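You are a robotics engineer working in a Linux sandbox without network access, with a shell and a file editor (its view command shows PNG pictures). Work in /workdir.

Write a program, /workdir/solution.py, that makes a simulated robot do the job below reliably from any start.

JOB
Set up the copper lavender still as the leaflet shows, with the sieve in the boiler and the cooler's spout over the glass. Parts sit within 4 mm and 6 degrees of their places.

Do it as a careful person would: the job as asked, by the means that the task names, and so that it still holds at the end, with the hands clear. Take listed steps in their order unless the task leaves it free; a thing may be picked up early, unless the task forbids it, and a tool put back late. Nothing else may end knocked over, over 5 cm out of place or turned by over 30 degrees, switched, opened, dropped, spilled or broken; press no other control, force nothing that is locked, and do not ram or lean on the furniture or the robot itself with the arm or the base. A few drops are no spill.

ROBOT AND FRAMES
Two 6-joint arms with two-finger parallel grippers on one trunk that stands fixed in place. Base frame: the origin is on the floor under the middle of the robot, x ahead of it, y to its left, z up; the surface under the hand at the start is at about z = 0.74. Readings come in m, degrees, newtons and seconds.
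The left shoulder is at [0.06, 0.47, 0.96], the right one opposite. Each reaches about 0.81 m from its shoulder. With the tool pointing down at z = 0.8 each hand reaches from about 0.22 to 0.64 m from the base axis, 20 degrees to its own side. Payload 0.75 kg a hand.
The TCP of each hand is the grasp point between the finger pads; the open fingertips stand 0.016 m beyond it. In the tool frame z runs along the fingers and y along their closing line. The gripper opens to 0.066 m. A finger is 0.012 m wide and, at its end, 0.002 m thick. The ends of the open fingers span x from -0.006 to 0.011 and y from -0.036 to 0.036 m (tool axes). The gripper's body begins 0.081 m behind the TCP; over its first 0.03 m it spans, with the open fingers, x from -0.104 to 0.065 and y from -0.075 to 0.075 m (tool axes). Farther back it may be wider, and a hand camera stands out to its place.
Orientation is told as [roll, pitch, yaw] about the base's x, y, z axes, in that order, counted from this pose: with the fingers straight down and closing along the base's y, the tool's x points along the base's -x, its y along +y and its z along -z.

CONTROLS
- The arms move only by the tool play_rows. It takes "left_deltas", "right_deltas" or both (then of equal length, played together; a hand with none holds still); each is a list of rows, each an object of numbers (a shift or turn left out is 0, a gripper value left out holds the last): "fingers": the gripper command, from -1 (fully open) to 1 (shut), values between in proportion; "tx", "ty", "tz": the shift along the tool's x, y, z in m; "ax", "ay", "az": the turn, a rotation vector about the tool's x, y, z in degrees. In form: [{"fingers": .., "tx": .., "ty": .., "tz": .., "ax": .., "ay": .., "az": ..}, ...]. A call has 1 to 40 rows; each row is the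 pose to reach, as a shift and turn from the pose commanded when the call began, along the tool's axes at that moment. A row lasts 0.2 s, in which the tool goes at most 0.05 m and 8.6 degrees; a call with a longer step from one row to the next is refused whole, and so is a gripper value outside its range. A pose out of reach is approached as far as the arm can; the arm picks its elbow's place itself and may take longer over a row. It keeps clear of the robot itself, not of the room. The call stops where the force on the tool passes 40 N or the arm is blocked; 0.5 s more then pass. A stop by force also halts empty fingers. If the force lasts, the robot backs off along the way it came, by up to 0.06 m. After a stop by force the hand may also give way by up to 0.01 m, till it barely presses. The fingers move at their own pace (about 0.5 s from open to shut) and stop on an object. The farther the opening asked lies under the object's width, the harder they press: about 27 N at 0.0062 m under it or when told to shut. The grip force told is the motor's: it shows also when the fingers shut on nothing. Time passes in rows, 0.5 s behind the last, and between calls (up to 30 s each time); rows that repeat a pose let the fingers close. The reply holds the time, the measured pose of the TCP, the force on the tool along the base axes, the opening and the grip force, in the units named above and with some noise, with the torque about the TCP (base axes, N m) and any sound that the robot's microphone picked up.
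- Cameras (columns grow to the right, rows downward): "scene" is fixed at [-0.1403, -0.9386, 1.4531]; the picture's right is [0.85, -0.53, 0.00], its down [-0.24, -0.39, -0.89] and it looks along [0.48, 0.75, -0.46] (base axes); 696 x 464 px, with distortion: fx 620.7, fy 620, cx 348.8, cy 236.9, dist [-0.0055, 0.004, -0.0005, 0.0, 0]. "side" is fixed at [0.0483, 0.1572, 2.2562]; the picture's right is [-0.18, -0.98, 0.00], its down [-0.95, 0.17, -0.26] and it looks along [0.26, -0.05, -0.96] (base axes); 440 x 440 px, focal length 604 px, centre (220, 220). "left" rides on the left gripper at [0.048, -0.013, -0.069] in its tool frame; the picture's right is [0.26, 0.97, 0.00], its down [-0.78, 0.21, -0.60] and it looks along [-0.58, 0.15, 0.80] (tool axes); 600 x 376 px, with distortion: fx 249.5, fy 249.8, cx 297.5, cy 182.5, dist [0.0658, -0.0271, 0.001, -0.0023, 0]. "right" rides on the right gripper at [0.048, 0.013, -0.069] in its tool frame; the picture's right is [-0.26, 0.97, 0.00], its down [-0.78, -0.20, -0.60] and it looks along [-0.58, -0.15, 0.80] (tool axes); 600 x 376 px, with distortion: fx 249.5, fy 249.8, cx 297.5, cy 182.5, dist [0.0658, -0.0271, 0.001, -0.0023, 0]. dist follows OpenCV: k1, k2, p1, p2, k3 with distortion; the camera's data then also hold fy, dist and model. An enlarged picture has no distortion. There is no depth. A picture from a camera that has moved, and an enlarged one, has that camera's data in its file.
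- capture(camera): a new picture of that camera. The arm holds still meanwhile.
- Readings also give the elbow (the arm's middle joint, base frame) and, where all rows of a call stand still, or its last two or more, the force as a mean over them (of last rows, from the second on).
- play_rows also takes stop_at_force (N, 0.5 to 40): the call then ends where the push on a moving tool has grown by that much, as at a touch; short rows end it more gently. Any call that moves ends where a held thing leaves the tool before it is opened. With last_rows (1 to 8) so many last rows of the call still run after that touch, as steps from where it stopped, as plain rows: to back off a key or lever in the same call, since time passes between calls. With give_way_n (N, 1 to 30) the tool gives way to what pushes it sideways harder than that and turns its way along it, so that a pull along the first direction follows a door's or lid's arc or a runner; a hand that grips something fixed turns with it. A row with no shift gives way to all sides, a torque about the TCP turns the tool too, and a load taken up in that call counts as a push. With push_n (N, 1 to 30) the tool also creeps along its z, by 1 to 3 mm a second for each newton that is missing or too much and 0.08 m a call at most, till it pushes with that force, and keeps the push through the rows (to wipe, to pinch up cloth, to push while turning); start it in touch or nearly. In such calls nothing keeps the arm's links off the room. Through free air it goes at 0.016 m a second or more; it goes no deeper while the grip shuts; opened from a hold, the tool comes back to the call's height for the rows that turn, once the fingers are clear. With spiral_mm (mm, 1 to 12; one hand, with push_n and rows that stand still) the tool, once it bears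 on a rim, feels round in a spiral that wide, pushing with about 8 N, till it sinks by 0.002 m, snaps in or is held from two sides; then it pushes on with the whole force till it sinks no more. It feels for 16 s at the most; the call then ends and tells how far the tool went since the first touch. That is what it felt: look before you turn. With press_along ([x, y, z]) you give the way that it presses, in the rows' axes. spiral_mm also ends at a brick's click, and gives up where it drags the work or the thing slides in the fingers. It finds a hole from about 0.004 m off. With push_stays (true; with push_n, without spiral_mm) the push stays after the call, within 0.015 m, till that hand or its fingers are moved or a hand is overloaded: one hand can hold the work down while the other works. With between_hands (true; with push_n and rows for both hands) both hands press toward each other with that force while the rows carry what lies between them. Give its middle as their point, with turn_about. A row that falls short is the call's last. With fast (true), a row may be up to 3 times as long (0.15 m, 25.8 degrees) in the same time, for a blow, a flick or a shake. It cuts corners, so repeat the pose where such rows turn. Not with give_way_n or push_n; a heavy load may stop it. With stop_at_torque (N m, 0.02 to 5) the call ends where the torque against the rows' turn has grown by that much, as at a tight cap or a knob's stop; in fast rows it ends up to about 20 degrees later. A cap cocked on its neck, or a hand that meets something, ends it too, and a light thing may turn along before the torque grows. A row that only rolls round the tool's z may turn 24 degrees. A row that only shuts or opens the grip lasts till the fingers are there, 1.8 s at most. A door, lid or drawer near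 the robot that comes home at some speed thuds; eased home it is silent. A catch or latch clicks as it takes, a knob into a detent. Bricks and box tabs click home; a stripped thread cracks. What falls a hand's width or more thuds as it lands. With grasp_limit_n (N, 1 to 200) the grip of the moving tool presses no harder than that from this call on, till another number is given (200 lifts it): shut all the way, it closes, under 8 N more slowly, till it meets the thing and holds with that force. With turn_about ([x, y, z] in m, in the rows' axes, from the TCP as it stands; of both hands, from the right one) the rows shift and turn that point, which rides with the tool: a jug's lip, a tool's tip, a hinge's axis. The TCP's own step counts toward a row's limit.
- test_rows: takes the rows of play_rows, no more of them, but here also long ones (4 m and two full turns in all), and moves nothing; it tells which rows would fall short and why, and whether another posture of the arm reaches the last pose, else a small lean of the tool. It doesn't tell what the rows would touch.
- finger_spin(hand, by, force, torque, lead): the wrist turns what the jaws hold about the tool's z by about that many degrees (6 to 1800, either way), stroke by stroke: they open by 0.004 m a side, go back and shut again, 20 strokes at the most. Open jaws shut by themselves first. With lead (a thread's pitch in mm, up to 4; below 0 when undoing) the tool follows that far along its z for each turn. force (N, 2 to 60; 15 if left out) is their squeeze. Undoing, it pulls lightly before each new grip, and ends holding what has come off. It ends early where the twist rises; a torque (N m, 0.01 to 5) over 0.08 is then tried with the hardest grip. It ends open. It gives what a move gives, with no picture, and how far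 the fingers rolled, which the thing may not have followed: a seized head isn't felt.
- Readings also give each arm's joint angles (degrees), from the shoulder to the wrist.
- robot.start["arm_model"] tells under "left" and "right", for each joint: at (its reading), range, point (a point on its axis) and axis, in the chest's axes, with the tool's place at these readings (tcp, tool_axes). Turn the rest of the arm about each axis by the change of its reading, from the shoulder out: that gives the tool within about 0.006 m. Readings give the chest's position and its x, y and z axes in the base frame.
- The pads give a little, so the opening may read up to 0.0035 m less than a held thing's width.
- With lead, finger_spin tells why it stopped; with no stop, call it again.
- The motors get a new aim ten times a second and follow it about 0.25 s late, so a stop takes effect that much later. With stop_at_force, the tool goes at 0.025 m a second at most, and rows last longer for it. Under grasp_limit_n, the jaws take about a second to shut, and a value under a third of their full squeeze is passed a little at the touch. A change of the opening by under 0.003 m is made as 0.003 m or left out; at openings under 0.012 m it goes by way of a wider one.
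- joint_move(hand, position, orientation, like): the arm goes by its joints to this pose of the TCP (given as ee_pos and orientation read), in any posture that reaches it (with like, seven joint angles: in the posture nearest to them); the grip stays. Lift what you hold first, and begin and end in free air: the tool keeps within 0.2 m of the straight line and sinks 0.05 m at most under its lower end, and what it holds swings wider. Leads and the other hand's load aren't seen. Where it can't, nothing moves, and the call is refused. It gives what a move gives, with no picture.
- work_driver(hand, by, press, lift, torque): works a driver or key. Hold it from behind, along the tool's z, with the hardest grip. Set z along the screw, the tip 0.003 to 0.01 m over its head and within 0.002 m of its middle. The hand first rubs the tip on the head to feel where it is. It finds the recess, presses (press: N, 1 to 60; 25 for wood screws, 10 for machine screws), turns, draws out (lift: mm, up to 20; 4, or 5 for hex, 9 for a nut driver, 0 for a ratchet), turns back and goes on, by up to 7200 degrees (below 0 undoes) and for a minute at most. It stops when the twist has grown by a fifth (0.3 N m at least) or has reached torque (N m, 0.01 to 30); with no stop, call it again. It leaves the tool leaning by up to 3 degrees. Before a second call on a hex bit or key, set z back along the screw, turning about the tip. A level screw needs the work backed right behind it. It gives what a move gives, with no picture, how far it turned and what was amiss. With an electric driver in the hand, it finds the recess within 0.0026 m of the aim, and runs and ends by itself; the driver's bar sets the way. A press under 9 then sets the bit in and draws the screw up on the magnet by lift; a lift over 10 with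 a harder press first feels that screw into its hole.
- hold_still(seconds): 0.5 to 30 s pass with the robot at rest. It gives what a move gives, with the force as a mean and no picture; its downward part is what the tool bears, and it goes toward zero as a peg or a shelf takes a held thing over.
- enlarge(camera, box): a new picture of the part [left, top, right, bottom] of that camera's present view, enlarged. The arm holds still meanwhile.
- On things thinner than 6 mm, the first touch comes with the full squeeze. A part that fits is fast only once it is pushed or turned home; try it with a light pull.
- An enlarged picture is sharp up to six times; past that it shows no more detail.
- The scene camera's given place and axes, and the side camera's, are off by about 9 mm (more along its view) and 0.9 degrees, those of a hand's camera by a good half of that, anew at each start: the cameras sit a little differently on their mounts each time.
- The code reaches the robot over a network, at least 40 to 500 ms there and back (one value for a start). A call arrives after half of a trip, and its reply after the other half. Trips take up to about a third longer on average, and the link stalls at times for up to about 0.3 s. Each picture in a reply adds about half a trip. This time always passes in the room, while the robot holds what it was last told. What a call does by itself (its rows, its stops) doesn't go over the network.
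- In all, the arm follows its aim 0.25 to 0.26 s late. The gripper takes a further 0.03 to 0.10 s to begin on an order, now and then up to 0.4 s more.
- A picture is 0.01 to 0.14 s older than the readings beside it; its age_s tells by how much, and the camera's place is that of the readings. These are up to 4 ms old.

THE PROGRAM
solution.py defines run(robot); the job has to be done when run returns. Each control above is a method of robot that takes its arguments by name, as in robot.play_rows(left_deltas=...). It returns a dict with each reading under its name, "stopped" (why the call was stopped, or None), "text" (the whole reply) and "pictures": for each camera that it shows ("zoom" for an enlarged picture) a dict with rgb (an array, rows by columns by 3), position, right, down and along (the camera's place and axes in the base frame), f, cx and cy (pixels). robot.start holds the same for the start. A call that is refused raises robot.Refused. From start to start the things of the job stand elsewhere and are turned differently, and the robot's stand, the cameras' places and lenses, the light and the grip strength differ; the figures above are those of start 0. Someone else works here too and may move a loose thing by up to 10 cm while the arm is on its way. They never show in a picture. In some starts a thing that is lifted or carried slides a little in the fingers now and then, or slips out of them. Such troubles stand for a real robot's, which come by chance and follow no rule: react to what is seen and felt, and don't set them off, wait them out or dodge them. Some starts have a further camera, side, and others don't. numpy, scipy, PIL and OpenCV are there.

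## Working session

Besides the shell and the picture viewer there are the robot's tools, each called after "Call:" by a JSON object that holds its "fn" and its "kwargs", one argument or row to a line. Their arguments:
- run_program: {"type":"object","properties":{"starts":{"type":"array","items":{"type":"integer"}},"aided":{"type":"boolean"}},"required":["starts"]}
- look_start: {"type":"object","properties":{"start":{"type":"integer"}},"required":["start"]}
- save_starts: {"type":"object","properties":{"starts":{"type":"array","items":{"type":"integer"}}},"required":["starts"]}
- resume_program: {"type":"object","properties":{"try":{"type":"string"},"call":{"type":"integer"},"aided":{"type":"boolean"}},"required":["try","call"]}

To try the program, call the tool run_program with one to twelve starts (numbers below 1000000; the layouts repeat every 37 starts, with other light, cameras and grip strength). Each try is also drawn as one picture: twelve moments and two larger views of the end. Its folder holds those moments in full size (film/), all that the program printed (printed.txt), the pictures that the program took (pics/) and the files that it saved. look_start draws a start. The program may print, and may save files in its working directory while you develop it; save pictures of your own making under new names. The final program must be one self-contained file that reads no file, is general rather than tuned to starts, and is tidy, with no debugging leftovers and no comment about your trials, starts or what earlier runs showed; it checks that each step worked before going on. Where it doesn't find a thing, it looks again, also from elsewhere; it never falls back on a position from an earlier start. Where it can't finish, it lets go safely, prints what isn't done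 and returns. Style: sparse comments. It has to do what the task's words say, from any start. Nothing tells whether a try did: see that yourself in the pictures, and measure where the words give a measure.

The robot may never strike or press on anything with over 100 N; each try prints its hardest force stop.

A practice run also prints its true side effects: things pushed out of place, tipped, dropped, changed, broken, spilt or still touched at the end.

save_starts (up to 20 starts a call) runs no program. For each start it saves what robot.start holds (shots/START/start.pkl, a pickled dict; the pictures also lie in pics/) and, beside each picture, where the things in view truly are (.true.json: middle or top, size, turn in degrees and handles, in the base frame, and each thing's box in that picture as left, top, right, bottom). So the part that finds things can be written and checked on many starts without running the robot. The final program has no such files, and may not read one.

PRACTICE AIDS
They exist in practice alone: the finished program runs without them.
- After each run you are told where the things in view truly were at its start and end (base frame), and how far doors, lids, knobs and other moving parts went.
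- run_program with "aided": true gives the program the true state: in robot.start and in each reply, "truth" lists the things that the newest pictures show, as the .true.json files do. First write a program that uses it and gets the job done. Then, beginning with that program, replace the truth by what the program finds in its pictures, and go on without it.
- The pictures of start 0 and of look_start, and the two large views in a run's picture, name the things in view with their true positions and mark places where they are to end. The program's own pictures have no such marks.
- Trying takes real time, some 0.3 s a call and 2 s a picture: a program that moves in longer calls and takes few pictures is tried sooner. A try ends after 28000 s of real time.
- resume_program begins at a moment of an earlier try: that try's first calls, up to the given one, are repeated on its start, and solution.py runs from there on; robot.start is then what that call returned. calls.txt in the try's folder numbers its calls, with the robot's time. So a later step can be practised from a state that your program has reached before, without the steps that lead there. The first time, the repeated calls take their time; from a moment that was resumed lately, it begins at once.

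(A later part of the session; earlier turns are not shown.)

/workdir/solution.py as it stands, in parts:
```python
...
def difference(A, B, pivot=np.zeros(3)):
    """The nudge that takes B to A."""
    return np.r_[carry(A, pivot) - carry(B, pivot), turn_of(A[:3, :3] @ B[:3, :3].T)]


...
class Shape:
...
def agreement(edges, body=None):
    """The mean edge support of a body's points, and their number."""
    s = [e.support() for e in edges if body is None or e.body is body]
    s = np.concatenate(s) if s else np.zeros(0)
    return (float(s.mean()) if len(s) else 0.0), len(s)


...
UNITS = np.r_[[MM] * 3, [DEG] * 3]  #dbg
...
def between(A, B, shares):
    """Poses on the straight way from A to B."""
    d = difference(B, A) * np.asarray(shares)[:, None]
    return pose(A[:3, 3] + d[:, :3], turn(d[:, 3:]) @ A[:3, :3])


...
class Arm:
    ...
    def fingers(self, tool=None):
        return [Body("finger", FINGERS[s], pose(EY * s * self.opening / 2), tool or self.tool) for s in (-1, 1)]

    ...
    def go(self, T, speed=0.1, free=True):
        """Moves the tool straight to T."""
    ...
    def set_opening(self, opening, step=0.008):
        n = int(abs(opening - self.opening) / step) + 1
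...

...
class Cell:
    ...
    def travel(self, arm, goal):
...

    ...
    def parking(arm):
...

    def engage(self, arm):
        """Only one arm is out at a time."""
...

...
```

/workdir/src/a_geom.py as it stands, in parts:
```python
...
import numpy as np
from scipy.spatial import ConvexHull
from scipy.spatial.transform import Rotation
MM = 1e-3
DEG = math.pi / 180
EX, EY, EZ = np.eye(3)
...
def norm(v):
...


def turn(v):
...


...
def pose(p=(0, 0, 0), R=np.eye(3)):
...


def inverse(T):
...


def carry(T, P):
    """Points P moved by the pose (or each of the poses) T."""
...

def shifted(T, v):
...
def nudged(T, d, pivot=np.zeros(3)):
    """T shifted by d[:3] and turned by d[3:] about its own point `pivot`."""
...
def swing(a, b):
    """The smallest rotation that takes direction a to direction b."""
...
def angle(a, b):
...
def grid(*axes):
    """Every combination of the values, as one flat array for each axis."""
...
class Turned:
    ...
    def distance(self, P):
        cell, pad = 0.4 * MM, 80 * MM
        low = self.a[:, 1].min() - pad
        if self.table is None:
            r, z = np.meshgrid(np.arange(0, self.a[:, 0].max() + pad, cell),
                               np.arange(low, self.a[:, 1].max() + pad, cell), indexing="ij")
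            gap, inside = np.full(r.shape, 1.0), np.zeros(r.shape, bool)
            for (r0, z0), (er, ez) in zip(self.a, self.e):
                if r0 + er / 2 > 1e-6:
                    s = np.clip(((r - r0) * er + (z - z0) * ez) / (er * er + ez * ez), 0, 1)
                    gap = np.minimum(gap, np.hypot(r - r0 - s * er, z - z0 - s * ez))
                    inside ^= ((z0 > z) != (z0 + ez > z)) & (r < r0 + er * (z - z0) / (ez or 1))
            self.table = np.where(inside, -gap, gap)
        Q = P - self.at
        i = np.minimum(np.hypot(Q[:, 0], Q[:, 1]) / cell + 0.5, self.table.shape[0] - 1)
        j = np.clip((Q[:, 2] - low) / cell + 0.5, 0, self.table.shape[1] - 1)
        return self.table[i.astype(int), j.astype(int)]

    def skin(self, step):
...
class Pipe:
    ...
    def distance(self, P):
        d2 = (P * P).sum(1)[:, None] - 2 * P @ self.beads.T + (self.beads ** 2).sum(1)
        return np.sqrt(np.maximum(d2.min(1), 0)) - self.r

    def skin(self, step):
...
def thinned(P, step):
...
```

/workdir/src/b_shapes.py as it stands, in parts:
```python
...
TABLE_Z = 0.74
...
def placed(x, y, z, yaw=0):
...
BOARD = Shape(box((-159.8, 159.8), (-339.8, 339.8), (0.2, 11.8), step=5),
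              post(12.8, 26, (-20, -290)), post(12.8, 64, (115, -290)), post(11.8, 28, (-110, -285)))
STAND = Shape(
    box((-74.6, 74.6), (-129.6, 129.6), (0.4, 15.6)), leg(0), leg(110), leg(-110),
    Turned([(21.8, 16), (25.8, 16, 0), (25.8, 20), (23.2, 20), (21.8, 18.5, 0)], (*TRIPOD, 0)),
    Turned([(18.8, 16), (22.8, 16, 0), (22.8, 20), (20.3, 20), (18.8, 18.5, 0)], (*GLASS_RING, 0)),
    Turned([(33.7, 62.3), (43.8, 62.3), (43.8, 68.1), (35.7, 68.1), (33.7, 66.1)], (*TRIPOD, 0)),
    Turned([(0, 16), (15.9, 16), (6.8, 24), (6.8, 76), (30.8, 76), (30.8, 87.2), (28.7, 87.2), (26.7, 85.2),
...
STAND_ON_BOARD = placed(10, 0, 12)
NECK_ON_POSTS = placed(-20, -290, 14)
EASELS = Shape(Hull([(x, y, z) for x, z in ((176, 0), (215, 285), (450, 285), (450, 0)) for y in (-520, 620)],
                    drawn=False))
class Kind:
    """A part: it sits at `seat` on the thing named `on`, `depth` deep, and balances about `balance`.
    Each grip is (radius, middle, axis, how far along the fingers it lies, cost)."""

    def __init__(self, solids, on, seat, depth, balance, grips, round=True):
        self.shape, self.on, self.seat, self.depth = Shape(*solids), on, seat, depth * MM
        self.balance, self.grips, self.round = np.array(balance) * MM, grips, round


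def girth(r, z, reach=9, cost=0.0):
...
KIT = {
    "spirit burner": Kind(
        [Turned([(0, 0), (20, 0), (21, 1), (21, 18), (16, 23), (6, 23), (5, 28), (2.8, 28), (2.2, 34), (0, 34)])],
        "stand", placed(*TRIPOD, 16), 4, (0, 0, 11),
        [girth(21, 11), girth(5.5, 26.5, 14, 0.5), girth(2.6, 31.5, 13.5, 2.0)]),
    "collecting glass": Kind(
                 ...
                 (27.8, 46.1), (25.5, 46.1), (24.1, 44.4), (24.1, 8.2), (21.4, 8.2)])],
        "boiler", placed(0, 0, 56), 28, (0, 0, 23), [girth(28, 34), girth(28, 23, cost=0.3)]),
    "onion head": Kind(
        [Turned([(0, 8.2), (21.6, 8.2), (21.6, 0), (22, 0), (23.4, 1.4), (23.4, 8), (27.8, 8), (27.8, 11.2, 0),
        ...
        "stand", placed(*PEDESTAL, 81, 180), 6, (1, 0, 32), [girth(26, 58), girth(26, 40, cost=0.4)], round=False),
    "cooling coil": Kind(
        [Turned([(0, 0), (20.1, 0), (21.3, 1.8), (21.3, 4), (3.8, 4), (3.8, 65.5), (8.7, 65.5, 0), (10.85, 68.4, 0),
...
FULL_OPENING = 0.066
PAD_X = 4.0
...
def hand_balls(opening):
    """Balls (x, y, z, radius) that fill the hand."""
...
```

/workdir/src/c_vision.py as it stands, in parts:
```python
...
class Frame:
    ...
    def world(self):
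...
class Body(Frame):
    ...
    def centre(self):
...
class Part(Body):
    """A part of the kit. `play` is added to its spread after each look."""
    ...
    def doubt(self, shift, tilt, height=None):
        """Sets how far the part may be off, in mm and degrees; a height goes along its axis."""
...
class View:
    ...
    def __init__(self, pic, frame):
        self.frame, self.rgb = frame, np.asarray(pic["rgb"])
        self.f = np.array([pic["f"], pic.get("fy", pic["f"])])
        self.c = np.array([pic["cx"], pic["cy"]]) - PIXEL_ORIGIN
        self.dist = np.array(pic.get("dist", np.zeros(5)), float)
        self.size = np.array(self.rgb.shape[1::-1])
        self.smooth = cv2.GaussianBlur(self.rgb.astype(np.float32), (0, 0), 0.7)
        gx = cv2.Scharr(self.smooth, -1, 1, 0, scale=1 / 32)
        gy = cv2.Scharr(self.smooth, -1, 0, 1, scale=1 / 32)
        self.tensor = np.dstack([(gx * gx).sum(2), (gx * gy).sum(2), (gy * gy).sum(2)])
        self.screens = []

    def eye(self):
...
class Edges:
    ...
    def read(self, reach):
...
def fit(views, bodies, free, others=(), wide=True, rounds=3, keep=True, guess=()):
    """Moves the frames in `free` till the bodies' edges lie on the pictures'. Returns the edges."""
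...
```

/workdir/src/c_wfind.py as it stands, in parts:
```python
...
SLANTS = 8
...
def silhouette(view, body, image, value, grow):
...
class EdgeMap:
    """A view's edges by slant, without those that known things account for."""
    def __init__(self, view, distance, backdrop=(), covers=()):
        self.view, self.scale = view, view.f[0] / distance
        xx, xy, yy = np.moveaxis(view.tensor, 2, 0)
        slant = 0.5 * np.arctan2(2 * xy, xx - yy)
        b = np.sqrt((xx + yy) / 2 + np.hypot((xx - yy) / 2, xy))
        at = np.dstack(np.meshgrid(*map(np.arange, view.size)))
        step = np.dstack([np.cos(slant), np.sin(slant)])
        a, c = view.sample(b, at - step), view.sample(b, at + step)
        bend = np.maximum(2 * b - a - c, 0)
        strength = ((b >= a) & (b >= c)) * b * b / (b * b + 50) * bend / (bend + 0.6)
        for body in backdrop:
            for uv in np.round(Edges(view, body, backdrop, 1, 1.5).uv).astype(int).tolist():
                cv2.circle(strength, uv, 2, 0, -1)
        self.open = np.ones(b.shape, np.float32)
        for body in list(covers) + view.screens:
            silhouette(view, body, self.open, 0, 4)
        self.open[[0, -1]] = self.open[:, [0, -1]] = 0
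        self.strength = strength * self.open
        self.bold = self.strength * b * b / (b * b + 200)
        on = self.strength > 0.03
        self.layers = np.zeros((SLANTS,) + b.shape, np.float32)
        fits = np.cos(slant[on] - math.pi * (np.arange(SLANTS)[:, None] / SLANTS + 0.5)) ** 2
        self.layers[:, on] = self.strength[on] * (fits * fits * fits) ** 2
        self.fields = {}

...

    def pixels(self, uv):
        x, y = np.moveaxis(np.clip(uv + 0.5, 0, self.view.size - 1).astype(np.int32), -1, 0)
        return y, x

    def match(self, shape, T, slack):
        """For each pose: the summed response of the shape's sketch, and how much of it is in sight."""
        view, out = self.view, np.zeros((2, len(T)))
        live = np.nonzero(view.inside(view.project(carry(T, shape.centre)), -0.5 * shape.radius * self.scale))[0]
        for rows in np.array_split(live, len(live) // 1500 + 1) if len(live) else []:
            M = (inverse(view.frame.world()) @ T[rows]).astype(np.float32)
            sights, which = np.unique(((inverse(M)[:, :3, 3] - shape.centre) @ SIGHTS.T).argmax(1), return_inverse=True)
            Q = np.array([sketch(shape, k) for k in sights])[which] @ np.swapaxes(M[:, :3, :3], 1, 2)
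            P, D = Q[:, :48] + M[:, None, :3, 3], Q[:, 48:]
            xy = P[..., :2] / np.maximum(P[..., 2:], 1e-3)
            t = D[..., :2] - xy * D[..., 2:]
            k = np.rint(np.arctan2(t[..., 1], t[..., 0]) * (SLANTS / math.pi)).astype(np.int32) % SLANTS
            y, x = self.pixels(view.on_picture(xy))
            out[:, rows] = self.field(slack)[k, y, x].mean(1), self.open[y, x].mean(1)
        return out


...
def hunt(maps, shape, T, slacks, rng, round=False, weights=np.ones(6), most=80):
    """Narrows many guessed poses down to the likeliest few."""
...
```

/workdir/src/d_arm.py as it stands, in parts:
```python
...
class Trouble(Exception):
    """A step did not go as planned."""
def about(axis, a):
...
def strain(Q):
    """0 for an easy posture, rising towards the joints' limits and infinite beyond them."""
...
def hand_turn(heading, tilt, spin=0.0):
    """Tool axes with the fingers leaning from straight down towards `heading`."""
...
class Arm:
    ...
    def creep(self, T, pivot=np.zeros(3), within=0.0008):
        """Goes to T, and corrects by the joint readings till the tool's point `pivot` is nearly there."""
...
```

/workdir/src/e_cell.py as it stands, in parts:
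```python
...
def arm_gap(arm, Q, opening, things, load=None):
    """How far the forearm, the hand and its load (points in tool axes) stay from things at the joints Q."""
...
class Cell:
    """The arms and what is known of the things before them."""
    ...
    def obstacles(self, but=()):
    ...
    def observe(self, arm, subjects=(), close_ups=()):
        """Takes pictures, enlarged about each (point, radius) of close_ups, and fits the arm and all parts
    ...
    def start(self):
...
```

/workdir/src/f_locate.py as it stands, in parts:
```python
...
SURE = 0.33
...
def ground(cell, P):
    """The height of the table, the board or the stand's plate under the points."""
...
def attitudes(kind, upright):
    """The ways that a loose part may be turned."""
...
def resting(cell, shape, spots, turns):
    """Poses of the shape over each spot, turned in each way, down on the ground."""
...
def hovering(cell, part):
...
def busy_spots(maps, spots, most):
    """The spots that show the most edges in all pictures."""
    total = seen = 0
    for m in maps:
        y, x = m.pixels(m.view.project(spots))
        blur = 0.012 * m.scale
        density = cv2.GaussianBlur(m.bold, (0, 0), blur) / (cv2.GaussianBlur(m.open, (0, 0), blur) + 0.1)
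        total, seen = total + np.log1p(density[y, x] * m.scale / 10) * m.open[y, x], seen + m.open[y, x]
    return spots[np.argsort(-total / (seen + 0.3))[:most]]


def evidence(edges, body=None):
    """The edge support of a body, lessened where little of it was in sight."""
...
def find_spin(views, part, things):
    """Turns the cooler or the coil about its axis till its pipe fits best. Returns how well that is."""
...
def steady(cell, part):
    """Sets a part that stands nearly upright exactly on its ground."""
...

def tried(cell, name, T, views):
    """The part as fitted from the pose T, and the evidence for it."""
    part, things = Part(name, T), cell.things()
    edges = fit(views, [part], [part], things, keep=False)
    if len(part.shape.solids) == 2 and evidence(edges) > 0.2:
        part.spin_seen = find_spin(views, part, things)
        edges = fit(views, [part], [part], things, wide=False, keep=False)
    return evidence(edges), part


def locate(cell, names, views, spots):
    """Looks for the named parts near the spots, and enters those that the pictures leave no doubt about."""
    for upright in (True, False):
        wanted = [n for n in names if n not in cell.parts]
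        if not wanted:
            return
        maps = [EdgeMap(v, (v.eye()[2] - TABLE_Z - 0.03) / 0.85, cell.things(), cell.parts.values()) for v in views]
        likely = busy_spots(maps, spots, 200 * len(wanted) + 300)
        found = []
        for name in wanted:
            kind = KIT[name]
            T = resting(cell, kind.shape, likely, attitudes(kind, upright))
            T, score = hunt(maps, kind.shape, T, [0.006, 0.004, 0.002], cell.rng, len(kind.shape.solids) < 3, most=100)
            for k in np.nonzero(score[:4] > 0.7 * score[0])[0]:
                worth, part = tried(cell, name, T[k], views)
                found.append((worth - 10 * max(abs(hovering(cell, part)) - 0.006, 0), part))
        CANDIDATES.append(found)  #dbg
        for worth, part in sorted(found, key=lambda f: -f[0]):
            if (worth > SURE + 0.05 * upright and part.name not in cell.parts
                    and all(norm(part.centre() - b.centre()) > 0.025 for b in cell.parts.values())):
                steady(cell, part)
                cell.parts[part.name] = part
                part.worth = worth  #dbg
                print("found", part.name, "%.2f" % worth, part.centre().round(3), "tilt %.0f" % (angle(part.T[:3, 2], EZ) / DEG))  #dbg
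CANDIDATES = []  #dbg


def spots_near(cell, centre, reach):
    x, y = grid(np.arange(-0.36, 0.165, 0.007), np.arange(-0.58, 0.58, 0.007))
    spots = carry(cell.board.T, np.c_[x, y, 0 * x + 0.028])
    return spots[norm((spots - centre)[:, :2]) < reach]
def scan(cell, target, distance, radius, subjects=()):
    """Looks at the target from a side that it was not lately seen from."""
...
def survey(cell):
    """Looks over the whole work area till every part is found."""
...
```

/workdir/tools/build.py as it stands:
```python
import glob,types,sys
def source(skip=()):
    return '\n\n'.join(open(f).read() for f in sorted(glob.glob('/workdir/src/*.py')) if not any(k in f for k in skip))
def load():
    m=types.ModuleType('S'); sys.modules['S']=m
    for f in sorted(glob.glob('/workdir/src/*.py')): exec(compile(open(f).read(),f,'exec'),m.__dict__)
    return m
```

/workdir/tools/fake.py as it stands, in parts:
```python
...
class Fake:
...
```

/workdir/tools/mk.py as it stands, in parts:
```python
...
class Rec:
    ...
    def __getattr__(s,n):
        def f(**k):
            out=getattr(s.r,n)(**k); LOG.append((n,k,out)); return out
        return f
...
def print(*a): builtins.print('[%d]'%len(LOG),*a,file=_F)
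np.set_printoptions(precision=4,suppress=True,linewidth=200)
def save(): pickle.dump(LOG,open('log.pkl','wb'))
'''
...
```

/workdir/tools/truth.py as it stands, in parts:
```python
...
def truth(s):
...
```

```bash
cd /workdir; python - <<'E'
p='src/f_locate.py'; s=open(p).read()
old=s[s.index("def tried("):s.index("CANDIDATES = []")]
new='''def tried(cell, name, T, views):
    """The evidence for a part as fitted from the pose T, and that part."""
    part, things = Part(name, T), cell.things()
    edges = fit(views, [part], [part], things, keep=False)
    if len(part.shape.solids) == 2 and evidence(edges) > 0.2:
        part.spin_seen = find_spin(views, part, things)
        edges = fit(views, [part], [part], things, wide=False, keep=False)
    return evidence(edges), part


def flipped(part):
    return nudged(part.T, np.r_[0, 0, 0, math.pi * part.T[:3, 0]], part.pivot)


def overlap(a, b):
    """Whether two parts would take up the same room."""
    apart = norm(a.centre() - b.centre())
    if apart > a.shape.radius + b.shape.radius:
        return False
    inside = b.shape.distance(carry(inverse(b.world()) @ a.world(), a.shape.skin(0.006))) < -MM
    return inside.mean() > 0.02 or apart < 0.02


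def locate(cell, names, views, spots, hints=()):
    """Looks for the named parts near the spots, and enters those that the pictures leave no doubt about.
    Hints are (name, pose) to be tried as well."""
    found = [tried(cell, name, T, views) for name, T in hints]
    for upright in (True, False):
        wanted = [n for n in names if n not in cell.parts]
        if not wanted:
            return
        maps = [EdgeMap(v, (v.eye()[2] - TABLE_Z - 0.03) / 0.85, cell.things(), cell.parts.values()) for v in views]
        likely = busy_spots(maps, spots, 200 * len(wanted) + 300)
        for name in wanted:
            kind = KIT[name]
            T = resting(cell, kind.shape, likely, attitudes(kind, upright))
            T, score = hunt(maps, kind.shape, T, [0.006, 0.004, 0.002], cell.rng, len(kind.shape.solids) < 3, most=100)
            fits = [tried(cell, name, T[k], views) for k in np.nonzero(score[:4] >= min(score[0], 0.7 * score[0]))[0]]
            fits.append(tried(cell, name, flipped(max(fits, key=lambda f: f[0])[1]), views))
            found += [(worth - 20 * max(abs(hovering(cell, part)) - 0.004, 0), part) for worth, part in fits]
        CANDIDATES.append(list(found))  #dbg
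        for worth, part in sorted(found, key=lambda f: -f[0]):
            if (worth > SURE + 0.11 * upright and part.name not in cell.parts
                    and not any(overlap(part, b) for b in cell.parts.values() if not b.seated)):
                steady(cell, part)
                cell.parts[part.name] = part
                part.worth = worth  #dbg
                print("found", part.name, "%.2f" % worth, part.centre().round(3), "tilt %.0f" % (angle(part.T[:3, 2], EZ) / DEG), getattr(part, "spin_seen", ""))  #dbg
'''
s=s.replace(old,new)
s+='''

def inspect(cell, name):
    """Makes sure of a loose part's pose by close looks from two sides, and seeks it if it has gone."""
    last = cell.parts.get(name)
    for distance, radius, reach in ((0.27, 0.075, 0.025), (0.4, 0.17, 0.16)) if last else ():
        cell.parts.pop(name, None)
        cell.keep_out.append(last)
        try:
            target = last.centre()
            target[2] = min(target[2], TABLE_Z + 0.15)
            views = [scan(cell, target, distance, radius)[0][-1] for _ in range(2)]
            for _ in range(3):
                cell.parts.pop(name, None)
                locate(cell, [name], views, spots_near(cell, target, reach), [(name, last.T)])
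                if name != "cooler" or name not in cell.parts or cell.parts[name].spin_seen > 0.22:
                    break
                views.append(scan(cell, cell.parts[name].centre(), 0.27, 0.075)[0][-1])
        finally:
            cell.keep_out.remove(last)
        if name in cell.parts:
            return cell.parts[name] if reach < 0.1 else inspect(cell, name)
    survey(cell)
    return inspect(cell, name)
'''
open(p,'w').write(s)
E
cat > src/g_plan.py <<'E'
# ---------------------------------------------------------------- choosing grips

SET_DOWN_COST = 6.0
DROPS = [0.0, 0.003, 0.006, 0.009, 0.013, 0.018]


class Grips:
    """All ways to hold a kind of part, as tool poses in its frame. The grips of one row differ only by a turn
    about the axis of a round part, so it can be picked by one of them and put down by another."""

    known = {}

    def __init__(self, kind):
        around, tilts, rows = np.arange(0, 360, 10) * DEG, np.arange(-175, 181, 5) * DEG, []
        for radius, middle, axis, reach, cost in kind.grips:
            width, base = 2 * radius * MM, pose(np.array(middle) * MM, swing(EZ, axis))
            wide = min(FULL_OPENING, width + 0.028)
            tilt, heading = grid(tilts, around)
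            G = base @ pose(R=hand_turn(heading, tilt)) @ pose(-np.array([PAD_X, 0, reach]) * MM)
            G = G.reshape(len(tilts), -1, 4, 4) if kind.round else G[:, None]
            shut = self.room(kind, G[:, 0], width + 0.002, [0])
            open_ = self.room(kind, G[:, 0], wide, [0, 0.01, 0.02, 0.035, 0.05])
            for k in np.nonzero((shut > 0) & (open_ > 0.002))[0]:
                rows.append((G[k], width, wide, cost + 2 * max(0, 1 - open_[k] / 0.005)))
        self.G, self.width, self.wide, self.cost = map(np.array, zip(*rows))

    @staticmethod
    def room(kind, G, opening, backs):
        balls = hand_balls(opening)
        P = np.concatenate([carry(G, balls[:, :3] - EZ * back) for back in backs], 1)
        d = kind.shape.distance(P.reshape(-1, 3), 0.05).reshape(len(G), -1)
        return (d - np.tile(balls[:, 3], len(backs))).min(1)

    @classmethod
    def of(cls, name):
        if name not in cls.known:
            cls.known[name] = cls(KIT[name])
        return cls.known[name]


def tightness(clear):
    return np.where(clear > 0.0012, 5 * np.maximum(0, 1 - clear / 0.012) ** 2, np.inf)


def lift_of(name, seated):
    return KIT[name].depth + 0.015 if seated else 0.02


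def blindness(cell, arm, T):
    """From 0 to 1, how little of the still the camera shows above the fingers at the tool poses T."""
    marks = np.concatenate([carry(b.world(), thinned(b.shape.skin(0.01), 0.025))
                            for b in cell.things() if b is cell.stand or getattr(b, "seated", False)])
    Q = carry(inverse(T @ arm.mount.T), marks)
    x, y = np.moveaxis(Q[..., :2] / np.maximum(Q[..., 2:], 1e-3), -1, 0)
    shown = (np.abs(x) < 1.1) & (y > -0.68) & (y < -0.25)
    return np.exp(-(shown * (0.2 / norm(Q)) ** 2).sum(1) / 12)


def station(cell, arm, name, T, seated=False, picking=False, rows=None):
    """For each grip, what it costs the arm to pick or put down the part at the pose T."""
    grips, things = Grips.of(name), cell.obstacles([cell.parts.get(name)])
    tool = (T @ grips.G).reshape(-1, 4, 4)
    row = np.repeat(np.arange(len(grips.G)), grips.G.shape[1])
    cost = np.where((tool[:, 2, 2] < 0.15) & (True if rows is None else rows[row]), 0.0, np.inf)
    lift = lift_of(name, seated)
    ways = [(0, 0, 1.0), (0.025, 0, 0.5), (0.055, 0, 0.3), (0, lift / 2, 0.5), (0, lift, 0.5)]
    joints = np.zeros((len(ways), len(tool), 6))
    for k, (back, up, weight) in enumerate(ways):
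        live = np.isfinite(cost)
        if not live.any():
            break
        joints[k, live] = arm.joints(shifted(tool[live] @ pose(-EZ * back), EZ * up))
        cost[live] += weight * strain(joints[k, live]) + 3 * norm(joints[k, live] - joints[0, live]) ** 2
    for (back, up, weight), Q in zip(ways, joints):
        opening = grips.width if up else grips.wide if picking else np.minimum(grips.wide, grips.width + 0.005 + back / 3)
        for w in np.unique(opening):
            live = np.isfinite(cost) & (opening[row] == w)
            if live.any():
                cost[live] += weight * tightness(arm_gap(arm, Q[live], w, things))
    live = np.isfinite(cost)
    if live.any():
        lever = norm((carry(T, KIT[name].balance) - carry(tool[live], np.array([PAD_X, 0, 9]) * MM))[:, :2])
        cost[live] += (lever / 0.035) ** 2 + (3 * blindness(cell, arm, shifted(tool[live], EZ * lift / 2)) if seated else 0)
    return cost.reshape(grips.G.shape[:2])


class Stop:
    """A place where a part lies or may be put, with each arm's costs there."""

    def __init__(self, cell, name, T, extra=0.0, seated=False, picking=False, drop=0.0):
        self.T, self.extra, self.seated, self.drop = T, extra, seated, drop
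        self.costs = {arm: station(cell, arm, name, shifted(T, EZ * drop), seated, picking) for arm in cell.arms}
        self.least = {arm: c.min(1) for arm, c in self.costs.items()}


class Hop:
    """The cheapest way to take a part from one stop to another."""

    def __init__(self, name, start, end):
        grips = Grips.of(name)
        totals = {arm: grips.cost + start.least[arm] + end.least[arm] for arm in start.least}
        self.arm = min(totals, key=lambda arm: totals[arm].min())
        self.row = int(totals[self.arm].argmin())
        self.cost, self.start, self.end = totals[self.arm][self.row] + end.extra, start, end
        self.width, self.wide = grips.width[self.row], grips.wide[self.row]
        self.grip = grips.G[self.row, start.costs[self.arm][self.row].argmin()]
        self.tool_at_end = end.T @ grips.G[self.row, end.costs[self.arm][self.row].argmin()]


def free_spots(cell, part):
    """Level places, clear of other things, that the arms reach easily."""
    x, y = grid(np.arange(-0.3, 0.13, 0.02), np.arange(-0.5, 0.5, 0.02))
    spots = carry(cell.board.T, np.c_[x, y, 0 * x])
    r = np.abs(part.shape.corners[:, :2]).max() + 0.008
    heights = np.array([ground(cell, spots + [dx, dy, 0]) for dx in (-r, r) for dy in (-r, r)])
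    spots[:, 2] = heights[0]
    spots = spots[(np.ptp(heights, axis=0) == 0) & (spots[:, 2] < TABLE_Z + 0.02) & (spots[:, 0] > 0.3)]
    posts = [carry(cell.board.T, s.at) for s in BOARD.solids[1:]]
    marks = np.concatenate([carry(b.world(), b.shape.skin(0.01)) for b in cell.things([part, cell.board])] + [posts])
    room = cKDTree(marks[:, :2]).query(spots[:, :2])[0] - r
    reach = np.array([norm((spots - arm.shoulder)[:, :2]) for arm in cell.arms])
    chosen = []
    for wish in (np.abs(reach[0] - 0.45), np.abs(reach[1] - 0.45), reach.max(0) - 0.5):
        cost = 8 * wish + 2 * norm(spots - part.centre()) + 25 * np.maximum(0.07 - room, 0) + np.where(room > 0.02, 0, np.inf)
        for _ in range(2):
            chosen.append(spots[cost.argmin()])
            cost[norm(spots - chosen[-1]) < 0.08] += 10
    return thinned(np.array(chosen), 0.03)


def set_downs(cell, part, lying):
    """Poses in which the part can be put down on the way."""
    if part.kind.seat is None:
        return [cell.board.T @ NECK_ON_POSTS]
    yaws = about(2, np.arange(0, 360, 60 if lying or not part.kind.round else 360) * DEG)
    poses = resting(cell, part.shape, np.zeros((1, 3)), yaws @ about(1, math.pi / 2) if lying else yaws)
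    poses = shifted(poses, -EZ * ground(cell, np.zeros(3)))
    return [shifted(T, spot) for spot in free_spots(cell, part) for T in poses]


def plan(cell, part, seat):
    """The first hop of the cheapest way to bring the part to its seat, set down on the way if need be."""
    name = part.name
    here = Stop(cell, name, part.T, seated=hovering(cell, part) > 0.006 or part.kind.seat is None, picking=True)
    goals = [Stop(cell, name, seat, 350 * drop, True, drop=drop) for drop in DROPS[:None if name == "spirit burner" else 1]]

    def onward(stop):
        return min((Hop(name, stop, goal) for goal in goals), key=lambda hop: hop.cost)

    best = onward(here)
    total, upright = best.cost, []
    least = min(goal.extra + c.min() for goal in goals for c in goal.least.values())
    for lying in (False, True):
        if total < least + SET_DOWN_COST * (1 + lying) or lying and part.T[2, 2] > -0.7:
            break
        stops = [Stop(cell, name, T, SET_DOWN_COST, part.kind.seat is None, True) for T in set_downs(cell, part, lying)]
        for stop in stops:
            stop.rest = min([onward(stop).cost] + [Hop(name, stop, s).cost + s.rest for s in upright])
            hop = Hop(name, here, stop)
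            if hop.cost + stop.rest < total:
                best, total = hop, hop.cost + stop.rest
        upright = stops
    if not np.isfinite(total):
        raise Trouble(f"no grip brings the {name} to its place")
    best.last = best.end in goals
    tilt = lambda T: "%.0f%s" % (angle(T[:3, 2], -EZ) / DEG, "u" if T[2, 0] < 0 else "o")  #dbg
    print("plan", name, best.arm.name, "last" if best.last else "set down %s" % best.end.T[:3, 3].round(2), "cost %.1f/%.1f (%.1f %.1f)" % (best.cost, total, here.least[best.arm][best.row], best.end.least[best.arm][best.row]), "width %.0f" % (best.width / MM), "tilts", tilt(part.T @ best.grip), tilt(best.tool_at_end), "drop", best.end.drop, (best.arm.joints(best.tool_at_end) / DEG).round())  #dbg
    return best


def seat_of(cell, name):
    """Where the part belongs, going by where its support is."""
    kind = KIT[name]
    if kind.seat is not None:
        support = cell.stand if kind.on == "stand" else cell.parts[kind.on]
        T = support.world() @ kind.seat
        return pose(T[:3, 3], cell.stand.T[:3, :3] @ kind.seat[:3, :3])
    a = carry(cell.parts["cooling coil"].world(), np.array([0, 0, 82.3]) * MM)
    b = carry(cell.parts["onion head"].world(), np.array([0, 0, 48.2]) * MM)
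    R = about(2, math.atan2(b[1] - a[1], b[0] - a[0]))
    return pose((a + b) / 2 - R @ np.array([67.5, 0, 19]) * MM, R)
E
sed -i 's/from scipy.spatial import ConvexHull/from scipy.spatial import ConvexHull, cKDTree/' src/a_geom.py
cat > tools/plant.py <<'E'
from fake import *
import S
def true_cell(s):
    """cell from the truth; leaning directions are guessed"""
    t=truth(s); c=Cell(Fake(s)); tb=t['lavender still board']['centre'] if 'lavender still board' in t else (t['swan neck']['centre'][0]-.0475,t['swan neck']['centre'][1]+.29)
    c.board=Body('board',BOARD,pose([tb[0],tb[1],.74])); c.stand=Body('stand',STAND,c.board.T@STAND_ON_BOARD); c.keep_out=[Body('e',EASELS,c.board.T)]
    for n,k in KIT.items():
        if n=='swan neck': c.parts[n]=Part(n,c.board.T@NECK_ON_POSTS); continue
        if n not in t: continue
        ctr=np.array(t[n]['centre']); tl=t[n]['tilt']*DEG; yaw=(t[n]['yaw']-90)*DEG
        if tl<.05: R=about(2,yaw)
        elif tl<1:
            q=ctr-c.board.T[:3,3]; out=-EX if q[0]<-.13 else EY*np.sign(q[1]); R=turn(np.cross(EZ,out)*tl)
        else: R=about(2,yaw+math.pi/2)@about(1,tl)
        p=Part(n,pose(ctr-R@k.shape.centre,R)); p.T[2,3]-=hovering(c,p); c.parts[n]=p
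    return c
def plan_all(s,names=None):
    c=true_cell(s)
    for n in KIT:
        if n not in c.parts: c.parts[n]=Part(n,np.eye(4))
        else:
          for k in range(4):
            if names and not any(x in n for x in names): break
            p=c.parts[n]
            try: h=plan(c,p,seat_of(c,n))
            except Trouble as e: print(' ',e); break
            if h.last: break
            p.T=h.end.T
        c.parts[n].T=seat_of(c,n); c.parts[n].seated=True
if __name__=='__main__':
    names=[a for a in sys.argv[1:] if not a.isdigit()]
    for s in [int(a) for a in sys.argv[1:] if a.isdigit()]:
        t=time.time(); S.print=lambda *a:print(s,*a[1:]); plan_all(s,names)
        if not names: print('%.1fs'%(time.time()-t))
E
cd tools; export OMP_NUM_THREADS=1 OPENBLAS_NUM_THREADS=1; python plant.py 0 5 > /tmp/a 2>&1 & python plant.py 18 36 > /tmp/b 2>&1; wait; cat /tmp/a /tmp/b
```

```text
  no grip brings the spirit burner to its place
18 collecting glass right last cost 0.6/0.6 (0.4 0.1) width 36 tilts 40u 40u drop 0.0 [ 44.  51.  66. -46.  53.  89.]
18 boiler left last cost 2.1/2.1 (0.3 1.8) width 56 tilts 55u 55u drop 0.0 [-37.  57.  48. -28.  23.  34.]
18 sieve left last cost 1.3/1.3 (0.1 1.2) width 13 tilts 55u 55u drop 0.0 [-40.  55.  49.  -0.  22.   0.]
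18 column left set down [0.32 0.01 0.74] cost 7.2/8.8 (1.1 0.1) width 56 tilts 45o 45o drop 0.0 [-77.  50.  80.  53.  62.  61.]
18 column right last cost 1.6/1.6 (0.1 1.4) width 56 tilts 55u 55u drop 0.0 [39. 52. 51.  2. 22. -2.]
18 onion head left last cost 3.5/3.5 (0.1 3.4) width 22 tilts 60u 60u drop 0.0 [-40.  48.  50.  -0.  22.   0.]
18 cooler right last cost 2.2/2.2 (1.6 0.6) width 52 tilts 45u 45u drop 0.0 [ 36.  41.  69. -35.  32.  49.]
18 cooling coil right last cost 0.7/0.7 (0.1 0.6) width 22 tilts 60o 60o drop 0.0 [16. 50. 56. 64. 60. 88.]
18 swan neck right last cost 3.4/3.4 (3.1 0.3) width 11 tilts 48o 48o drop 0.0 [ 33.  39.  55.   6.  38. 112.]
18 thermometer right last cost 1.9/1.9 (0.1 1.8) width 30 tilts 55u 55u drop 0.0 [37. 42. 47.  5. 36. -6.]
14.3s
36 spirit burner right last cost 3.0/3.0 (0.1 0.8) width 5 tilts 10u 10u drop 0.0 [31. 56. 48. -0. 67.  1.]
36 collecting glass right last cost 0.9/0.9 (0.7 0.2) width 36 tilts 40o 50u drop 0.0 [ 40.  38.  98. -65.  56. 125.]
36 boiler left set down [ 0.31 -0.06  0.74] cost 7.5/7.7 (1.4 0.1) width 56 tilts 45u 45u drop 0.0 [-51.  49.  74. -56.  53. 102.]
36 boiler right last cost 0.2/0.2 (0.1 0.1) width 56 tilts 25u 25u drop 0.0 [ 38.  48.  53. -23.  68.  65.]
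36 sieve right last cost 0.4/0.4 (0.3 0.1) width 13 tilts 30o 30o drop 0.0 [  40.   44.   58.  -29.   65. -111.]
36 column right last cost 2.4/2.4 (2.1 0.2) width 56 tilts 50u 50u drop 0.0 [ 46.  47.  59. -52.  70.  93.]
36 onion head right last cost 2.0/2.0 (1.0 1.0) width 22 tilts 45o 45o drop 0.0 [ 45.  44.  51. -45.  76. -97.]
36 cooler right last cost 0.2/0.2 (0.1 0.1) width 52 tilts 25u 25u drop 0.0 [ 12.  33.  75.  25.  60. -69.]
  no grip brings the cooling coil to its place
36 swan neck right last cost 3.2/3.2 (3.1 0.1) width 11 tilts 31u 31u drop 0.0 [ 28.  23.  76.  -8.  51. -59.]
36 thermometer right last cost 0.4/0.4 (0.2 0.3) width 30 tilts 30o 30o drop 0.0 [ 22.  30.  58.  19.  69. 139.]
7.3s
```

```bash
cd /workdir; python - <<'E'
p='src/c_wfind.py'; s=open(p).read()
old=s[s.index("        self.open = np.ones(b.shape"):s.index("    def pixels(")]
new='''        self.open = np.ones(b.shape, np.uint8)
        for body in list(covers) + view.screens:
            silhouette(view, body, self.open, 0, 4)
        self.open[[0, -1]] = self.open[:, [0, -1]] = 0
        self.on = strength * self.open > 0.03
        self.strength, self.slant = strength[self.on], slant[self.on]
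        self.bold = self.strength * b[self.on] ** 2 / (b[self.on] ** 2 + 200)
        self.fields = {}

    def image(self, values):
        out = np.zeros(self.on.shape, np.float32)
        out[self.on] = values
        return out

    def field(self, slack):
        """Per slant, how much better than chance (in hundredths) an edge within `slack` of each pixel is."""
        if slack not in self.fields:
            r = max(slack * self.scale, 1.0)
            disc = cv2.getStructuringElement(cv2.MORPH_ELLIPSE, (2 * int(r * 0.8 + 0.5) + 1,) * 2)
            fits = np.cos(self.slant - math.pi * (np.arange(SLANTS)[:, None] / SLANTS + 0.5)) ** 2
            near = [cv2.GaussianBlur(cv2.dilate(self.image(layer), disc), (0, 0), r / 2)
                    for layer in 100 * self.strength * (fits * fits * fits) ** 2]
            chance = cv2.blur(sum(near) / SLANTS, (int(2 * r + 0.012 * self.scale),) * 2)
            self.fields[slack] = np.rint((np.array(near) - 0.7 * chance) * self.open).astype(np.int8)
        return self.fields[slack]

'''
s=s.replace(old,new).replace("self.field(slack)[k, y, x].mean(1), self.open","self.field(slack)[k, y, x].mean(1) / 100, self.open")
open(p,'w').write(s)
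p='src/f_locate.py'; s=open(p).read()
s=s.replace("density = cv2.GaussianBlur(m.bold, (0, 0), blur) / (cv2.GaussianBlur(m.open, (0, 0), blur) + 0.1)","density = (cv2.GaussianBlur(m.image(m.bold), (0, 0), blur)\n                   / (cv2.GaussianBlur(m.open.astype(np.float32), (0, 0), blur) + 0.1))")
open(p,'w').write(s)
p='src/c_vision.py'; s=open(p).read()
s=s.replace("self.smooth","smooth")
open(p,'w').write(s)
p='src/a_geom.py'; s=open(p).read()
s=s.replace('''        d2 = (P * P).sum(1)[:, None] - 2 * P @ self.beads.T + (self.beads ** 2).sum(1)
        return np.sqrt(np.maximum(d2.min(1), 0)) - self.r
''','''        d2 = [((self.beads ** 2).sum(1) - 2 * Q @ self.beads.T).min(1) for Q in np.array_split(P, len(P) // 4000 + 1)]
        return np.sqrt(np.maximum(np.concatenate(d2) + (P * P).sum(1), 0)) - self.r
''')
s=s.replace("self.table = np.where(inside, -gap, gap)","self.table = np.where(inside, -gap, gap).astype(np.float32)")
open(p,'w').write(s)
p='src/g_plan.py'; s=open(p).read()
old=s[s.index("            shut = self.room"):s.index("    @classmethod")]
new='''            G = G[self.room(kind, G[:, 0], width + 0.002, 0) > 0]
            room = np.min([self.room(kind, G[:, 0], wide, back) for back in (0, 0.012, 0.03, 0.05)], 0)
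            rows += [(g, width, wide, cost + 2 * max(0, 1 - r / 0.005)) for g, r in zip(G, room) if r > 0.002]
        self.G, self.width, self.wide, self.cost = map(np.array, zip(*rows))

    @staticmethod
    def room(kind, G, opening, back):
        balls = hand_balls(opening)
        parts = [carry(g, balls[:, :3] - EZ * back) for g in np.array_split(G, len(G) // 300 + 1)]
        return np.concatenate([(kind.shape.distance(P.reshape(-1, 3)).reshape(P.shape[:2]) - balls[:, 3]).min(1)
                               for P in parts])

'''
s=s.replace(old,new)
s=s.replace('''        parts = [carry(g, balls[:, :3] - EZ * back) for g in np.array_split(G, len(G) // 300 + 1)]''','''        parts = (carry(g, balls[:, :3] - EZ * back) for g in np.array_split(G, len(G) // 300 + 1))''')
s=s.replace("around, tilts, rows = np.arange(0, 360, 10) * DEG, np.arange(-175, 181, 5) * DEG, []","around, rows = np.arange(0, 360, 10) * DEG, []\n        tilts = np.arange(-170, 190, 5 if kind.round else 10) * DEG")
open(p,'w').write(s)
p='src/e_cell.py'; s=open(p).read()
s=s.replace('''    balls = hand_balls(opening)
    if load''','''    if len(Q) > 300:
        return np.concatenate([arm_gap(arm, q, opening, things, load) for q in np.array_split(Q, 2)])
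    balls = hand_balls(opening)
    if load''')
open(p,'w').write(s)
p='tools/mk.py'; s=open(p).read()
s=s.replace("LOG=[]","""class _Log:
    n=0; f=open('log.pkl','wb'); t=0
    def append(s,x): s.n+=1; pickle.dump(x,s.f); s.f.flush(); s.t=x[2].get('t',s.t)
    def __len__(s): return s.n
LOG=_Log()""")
s=s.replace("def save(): pickle.dump(LOG,open('log.pkl','wb'))","")
s=s.replace("out=getattr(s.r,n)(**k); LOG.append((n,k,out)); return out","""try: out=getattr(s.r,n)(**k)
            except s.Refused as e: LOG.append((n,k,{'refused':str(e)})); raise
            LOG.append((n,k,out)); return out""")
open(p,'w').write(s)
E
cd tools; export OMP_NUM_THREADS=1 OPENBLAS_NUM_THREADS=1; /usr/bin/time -f %MkB python plant.py $(seq 0 2 36) > /tmp/a 2>&1 & python plant.py $(seq 1 2 35) > /tmp/b 2>&1; wait; tail -2 /tmp/a; cat /tmp/a /tmp/b | awk '/no grip/{print last, $0} {last=$1} /cost/{match($0,/cost [0-9.]+\/[0-9.]+/); split(substr($0,RSTART+5,RLENGTH-5),c,"/"); if (c[2]>4.5) print}' | cut -c1-150
```

```text
bash: line 235: /usr/bin/time: No such file or directory
bash:   no grip brings the spirit burner to its place
1 thermometer right last cost 6.8/6.8 (6.1 0.7) width 30 tilts 50u 50u drop 0.0 [40. 34. 58. -0. 37.  0.]
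3 spirit burner right last cost 6.7/6.7 (0.1 2.2) width 5 tilts 25u 25u drop 0.006 [39. 58. 46.  1. 51. -2.]
3 onion head left last cost 5.0/5.0 (0.1 1.2) width 62 tilts 44o 80u drop 0.0 [ -36.   54.   58. -105.   34.  115.]
5 spirit burner left last cost 7.9/7.9 (0.2 3.3) width 5 tilts 25u 25u drop 0.006 [-39.  60.  42.  -0.  53.   1.]
7 spirit burner left last cost 7.9/7.9 (0.1 3.4) width 5 tilts 25u 25u drop 0.006 [-39.  60.  42.  -0.  53.   1.]
7 cooler right set down [ 0.6  -0.47  0.74] cost 6.8/7.1 (0.3 0.1) width 52 tilts 64o 60u drop 0.0 [ -19.   50.   87.   75.   62. -130.]
9 cooler right set down [0.32 0.01 0.74] cost 6.5/7.1 (0.4 0.1) width 52 tilts 40u 40u drop 0.0 [ 76.  48.  73. -45.  64. 109.]
9 swan neck right last cost 5.0/5.0 (3.2 1.8) width 11 tilts 74u 74u drop 0.0 [  40.   51.   49.   75.   27. -134.]
9 thermometer right set down [0.31 0.02 0.74] cost 6.2/6.6 (0.1 0.1) width 30 tilts 5u 5u drop 0.0 [ 63.  50.  67.   2.  58. -18.]
11 spirit burner left last cost 7.9/7.9 (0.1 3.4) width 5 tilts 25u 25u drop 0.006 [-39.  60.  42.  -0.  53.   1.]
11 cooler right set down [0.3  0.05 0.74] cost 6.2/6.5 (0.1 0.1) width 52 tilts 20u 20u drop 0.0 [ 71.  48.  65. -21.  58.  70.]
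13 spirit burner left last cost 7.9/7.9 (0.1 3.4) width 5 tilts 8u 25u drop 0.006 [-39.  60.  42.  -0.  53.   1.]
13 cooler right set down [0.3  0.01 0.74] cost 6.2/6.5 (0.1 0.1) width 52 tilts 20o 20o drop 0.0 [ 71.  45.  72. -23.  62. -88.]
15 spirit burner left set down [0.31 0.   0.74] cost 7.3/14.0 (0.1 0.1) width 11 tilts 5o 5o drop 0.0 [-64.  47.  71.   6.  61. 103.]
15 spirit burner right last cost 6.7/6.7 (0.1 2.2) width 5 tilts 25u 25u drop 0.006 [38. 58. 46.  1. 51. -2.]
15   no grip brings the thermometer to its place
17 spirit burner left last cost 7.9/7.9 (0.2 3.3) width 5 tilts 7u 25u drop 0.006 [-39.  60.  42.  -0.  53.   1.]
19 spirit burner left last cost 8.0/8.0 (0.2 3.4) width 5 tilts 25u 25u drop 0.006 [-39.  60.  42.  -0.  53.   1.]
21 spirit burner right set down [0.31 0.02 0.74] cost 7.3/15.1 (0.1 0.1) width 11 tilts 5u 5u drop 0.0 [64. 50. 65. -4. 61. 46.]
21 spirit burner left last cost 7.8/7.8 (0.1 3.3) width 5 tilts 25u 25u drop 0.006 [-39.  60.  42.  -0.  53.   1.]
21 thermometer right set down [0.31 0.   0.74] cost 8.3/9.4 (2.2 0.1) width 30 tilts 15o 15o drop 0.0 [ 68.  49.  70. -17.  61. -83.]
23 spirit burner left last cost 8.4/8.4 (0.7 3.4) width 5 tilts 35u 25u drop 0.006 [-39.  60.  42.  -0.  53.   1.]
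23 cooler right set down [0.3  0.01 0.74] cost 6.2/6.5 (0.1 0.1) width 52 tilts 20o 20o drop 0.0 [ 71.  48.  67. -22.  67. -80.]
25 spirit burner left last cost 7.9/7.9 (0.1 3.4) width 5 tilts 25u 25u drop 0.006 [-39.  60.  42.  -0.  53.   1.]
3.4s   no grip brings the spirit burner to its place
27 onion head left last cost 5.0/5.0 (0.4 0.9) width 62 tilts 36o 90u drop 0.0 [ -55.   54.   66.  117.   52. -130.]
29 spirit burner left last cost 7.9/7.9 (0.1 3.4) width 5 tilts 25u 25u drop 0.006 [-39.  60.  42.  -0.  53.   1.]
29 cooler right set down [0.32 0.03 0.74] cost 6.9/7.1 (0.8 0.1) width 52 tilts 40o 40o drop 0.0 [ 76.  44.  83. -52.  48. -80.]
31 spirit burner left last cost 7.9/7.9 (0.2 3.4) width 5 tilts 4u 25u drop 0.006 [-39.  60.  42.  -0.  53.   1.]
31   no grip brings the thermometer to its place
33 spirit burner left last cost 4.7/4.7 (0.1 2.4) width 5 tilts 20u 20u drop 0.0 [-35.  56.  50.  -2.  55.   5.]
33 cooler right set down [ 0.32 -0.    0.74] cost 6.3/6.7 (0.2 0.1) width 52 tilts 40o 40o drop 0.0 [47. 46. 80. 48. 60. 70.]
9.4s   no grip brings the spirit burner to its place
```

```bash
cd /workdir; python - <<'E'
p='src/b_shapes.py'; s=open(p).read()
s=s.replace('''    """A part: it sits at `seat` on the thing named `on`, `depth` deep, and balances about `balance`.
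    Each grip is (radius, middle, axis, how far along the fingers it lies, cost)."""

    def __init__(self, solids, on, seat, depth, balance, grips, round=True):
        self.shape, self.on, self.seat, self.depth = Shape(*solids), on, seat, depth * MM
''','''    """A part: it sits at `seat` on the thing named `on`, `depth` deep, is clear of all when raised by `clear`,
    and balances about `balance`. Each grip is (radius, middle, axis, how far along the fingers it lies, cost)."""

    def __init__(self, solids, on, seat, depth, balance, grips, round=True, clear=0):
        self.shape, self.on, self.seat = Shape(*solids), on, seat
        self.depth, self.clear = depth * MM, max(depth, clear) * MM
''')
s=s.replace("girth(2.6, 31.5, 13.5, 2.0)]),","girth(2.6, 31.5, 13.5, 2.0)], clear=52),")
s=s.replace('''placed(0, 0, 56), 28, (0, 0, 23), [girth(28, 34), girth(28, 23, cost=0.3)]),''','''placed(0, 0, 56), 8, (0, 0, 23), [girth(28, 34), girth(28, 23, cost=0.3)], clear=28),''')
open(p,'w').write(s)
p='src/g_plan.py'; s=open(p).read()
s=s.replace("return KIT[name].depth + 0.015 if seated","return KIT[name].clear + 0.015 if seated")
open(p,'w').write(s)
E
cat > src/h_handle.py <<'E'
# ---------------------------------------------------------------- picking and putting down

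LOST = 0.17
GRIP_POINT = np.array([PAD_X, 0, 9]) * MM


def unspun(part, T, like):
    """The pose T of a part, spun about its axis to be as near to `like` as may be, if it is round."""
    return pose(T[:3, 3], swing(like[:3, 2], T[:3, 2]) @ like[:3, :3]) if part.kind.round else T


def watch(cell, arm, part, close_ups):
    """Looks at the part, and raises Trouble if it isn't where it was thought to be."""
    views, edges = cell.observe(arm, [part], close_ups)
    support, count = agreement(edges, part)
    if count > 30 and support < LOST:
        raise Trouble(f"the {part.name} isn't where it was")
    return views


def pick(cell, hop, part):
    arm = hop.arm

    def aim(back):
        return unspun(part, part.T, hop.start.T) @ hop.grip @ pose(-EZ * back)

    cell.engage(arm)
    arm.set_opening(hop.wide, 0.02)
    cell.travel(arm, aim(0.055))
    for back in (0.02, 0):
        watch(cell, arm, part, [(part.centre(), part.shape.radius + 0.01)])
        arm.go(aim(back), 0.06)
    watch(cell, arm, part, [])
    arm.creep(aim(0), GRIP_POINT)
    arm.set_opening(hop.width + 0.004)
    arm.set_opening(max(hop.width - 0.01, 0), 0.004)
    print("closed", part.name, arm.opening, arm.squeeze, (difference(aim(0), arm.tool.T, GRIP_POINT) / UNITS).round(1))  #dbg
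    if not -0.0045 < arm.opening - hop.width < 0.003 or arm.opening < 0.001:
        raise Trouble(f"the fingers didn't close well on the {part.name}")
    part.T, part.parent, arm.held, part.seated = inverse(arm.tool.T) @ part.T, arm.tool, part, False
    part.T[1, 3] -= carry(part.T, carry(hop.grip, GRIP_POINT))[1]
    part.doubt(1.5, 3)
    arm.go(shifted(arm.tool.T, EZ * lift_of(part.name, hop.start.seated)), 0.05)
    check_hold(cell, arm)


def check_hold(cell, arm, close_ups=()):
    """Measures how the part lies in the fingers."""
    part = arm.held
    before = part.T
    views, edges = cell.observe(arm, [part], [(part.centre(), part.shape.radius + 0.01), *close_ups])
    if evidence(edges, part) < 0.25:
        part.T = before
        part.doubt(6, 12)
        edges = fit(views, [part], [part], cell.things())
        print("refit", evidence(edges), (difference(part.T, before, part.pivot) / UNITS).round(1))  #dbg
        if evidence(edges) < LOST:
            raise Trouble(f"the {part.name} has shifted in the fingers")
    part.doubt(1, 2)


def put_down(cell, hop, part):
    arm, kind = hop.arm, part.kind
    depth = kind.depth if hop.end.seated else 0

    def aim(height):
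        T = seat_of(cell, part.name) if hop.last else hop.end.T
        return shifted(unspun(part, T, hop.tool_at_end @ part.T), EZ * height) @ inverse(part.T)

    cell.travel(arm, aim(lift_of(part.name, hop.end.seated)))
    check_hold(cell, arm)
    above = max(depth + 0.004, hop.end.drop)
    arm.creep(aim(lift_of(part.name, hop.end.seated)), part.T[:3, 3], 0.002)
    arm.go(aim(above), 0.05)
    if hop.end.seated:
        check_hold(cell, arm)
        arm.creep(aim(above), part.T[:3, 3])
    for height in np.arange(depth - 0.012, 0.008, -0.025):
        arm.go(aim(height), 0.04, free=False)
        check_hold(cell, arm)
    if above > hop.end.drop:
        arm.go(aim(hop.end.drop - 0.001), 0.03, free=False)
    print("down", part.name, (difference(arm.tool.T, aim(0), part.T[:3, 3]) / UNITS).round(1))  #dbg
    if hop.end.seated:
        check_hold(cell, arm)
        print("seen", part.name, (difference(arm.tool.T, aim(0), part.T[:3, 3]) / UNITS).round(1))  #dbg
    rest = aim(0) @ part.T
    let_go(cell, arm, hop.wide)
    part.T = rest
    part.doubt(2, 3)
    watch(cell, arm, part, [(part.centre(), part.shape.radius + 0.01)])


def let_go(cell, arm, wide):
    """Opens the fingers as far as there is room, and draws them back."""
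    part, width = arm.held, arm.opening + 0.001
    things = cell.obstacles([part])
    part.T, part.parent, arm.held = part.world(), None, None
    start = arm.tool.T
    for back in (0.02, 0.055):
        Q = arm.joints(between(arm.tool.T, start @ pose(-EZ * back), [0, 0.5, 1]))
        openings = np.linspace(min(width + 0.004, wide), wide, 6)
        room = [min(arm_gap(arm, Q, w, things).min() + 0.001, (w - width) / 2) for w in openings]
        if openings[np.argmax(room)] > arm.opening + 0.003:
            arm.set_opening(openings[np.argmax(room)], 0.005)
        arm.go(start @ pose(-EZ * back), 0.05)


def misfit(cell, name):
    """How far a part is from its seat, in m and radians."""
    part, seat = cell.parts[name], seat_of(cell, name)
    d = difference(part.world(), unspun(part, seat, part.world()), part.pivot)
    return norm(d[:3]), norm(d[3:])


def bring(cell, name):
    """Takes a part one hop towards its seat."""
    part = inspect(cell, name)
    hop = plan(cell, part, seat_of(cell, name))
    pick(cell, hop, part)
    put_down(cell, hop, part)
    if hop.last:
        shift, tilt = misfit(cell, name)
        print("misfit", name, "%.1f mm %.1f deg" % (shift / MM, tilt / DEG))  #dbg
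        part.seated = shift < 0.003 and tilt < 4 * DEG
        if part.seated:
            part.doubt(0.6, 0.5)
E
cat > tools/x5.py <<'E'
def run(robot):
    import traceback
    robot=Rec(robot); t0=time.time()
    cell=Cell(robot)
    try:
        cell.start(); survey(cell); del cell.keep_out[0]
        for name in KIT:
            for k in range(3):
                print('=====',name,LOG.t)
                bring(cell,name)
                if cell.parts[name].seated: break
            else: raise Trouble('gave up')
        cell.travel(cell.busy,cell.parking(cell.busy))
    except Exception: builtins.print(traceback.format_exc()[-300:]); print(traceback.format_exc())
    import resource
    print('t',time.time()-t0,time.process_time(),LOG.t,resource.getrusage(0).ru_maxrss/1e3)
E
python tools/mk.py tools/x5.py; python -m py_compile solution.py
```

```text
(no output)
```

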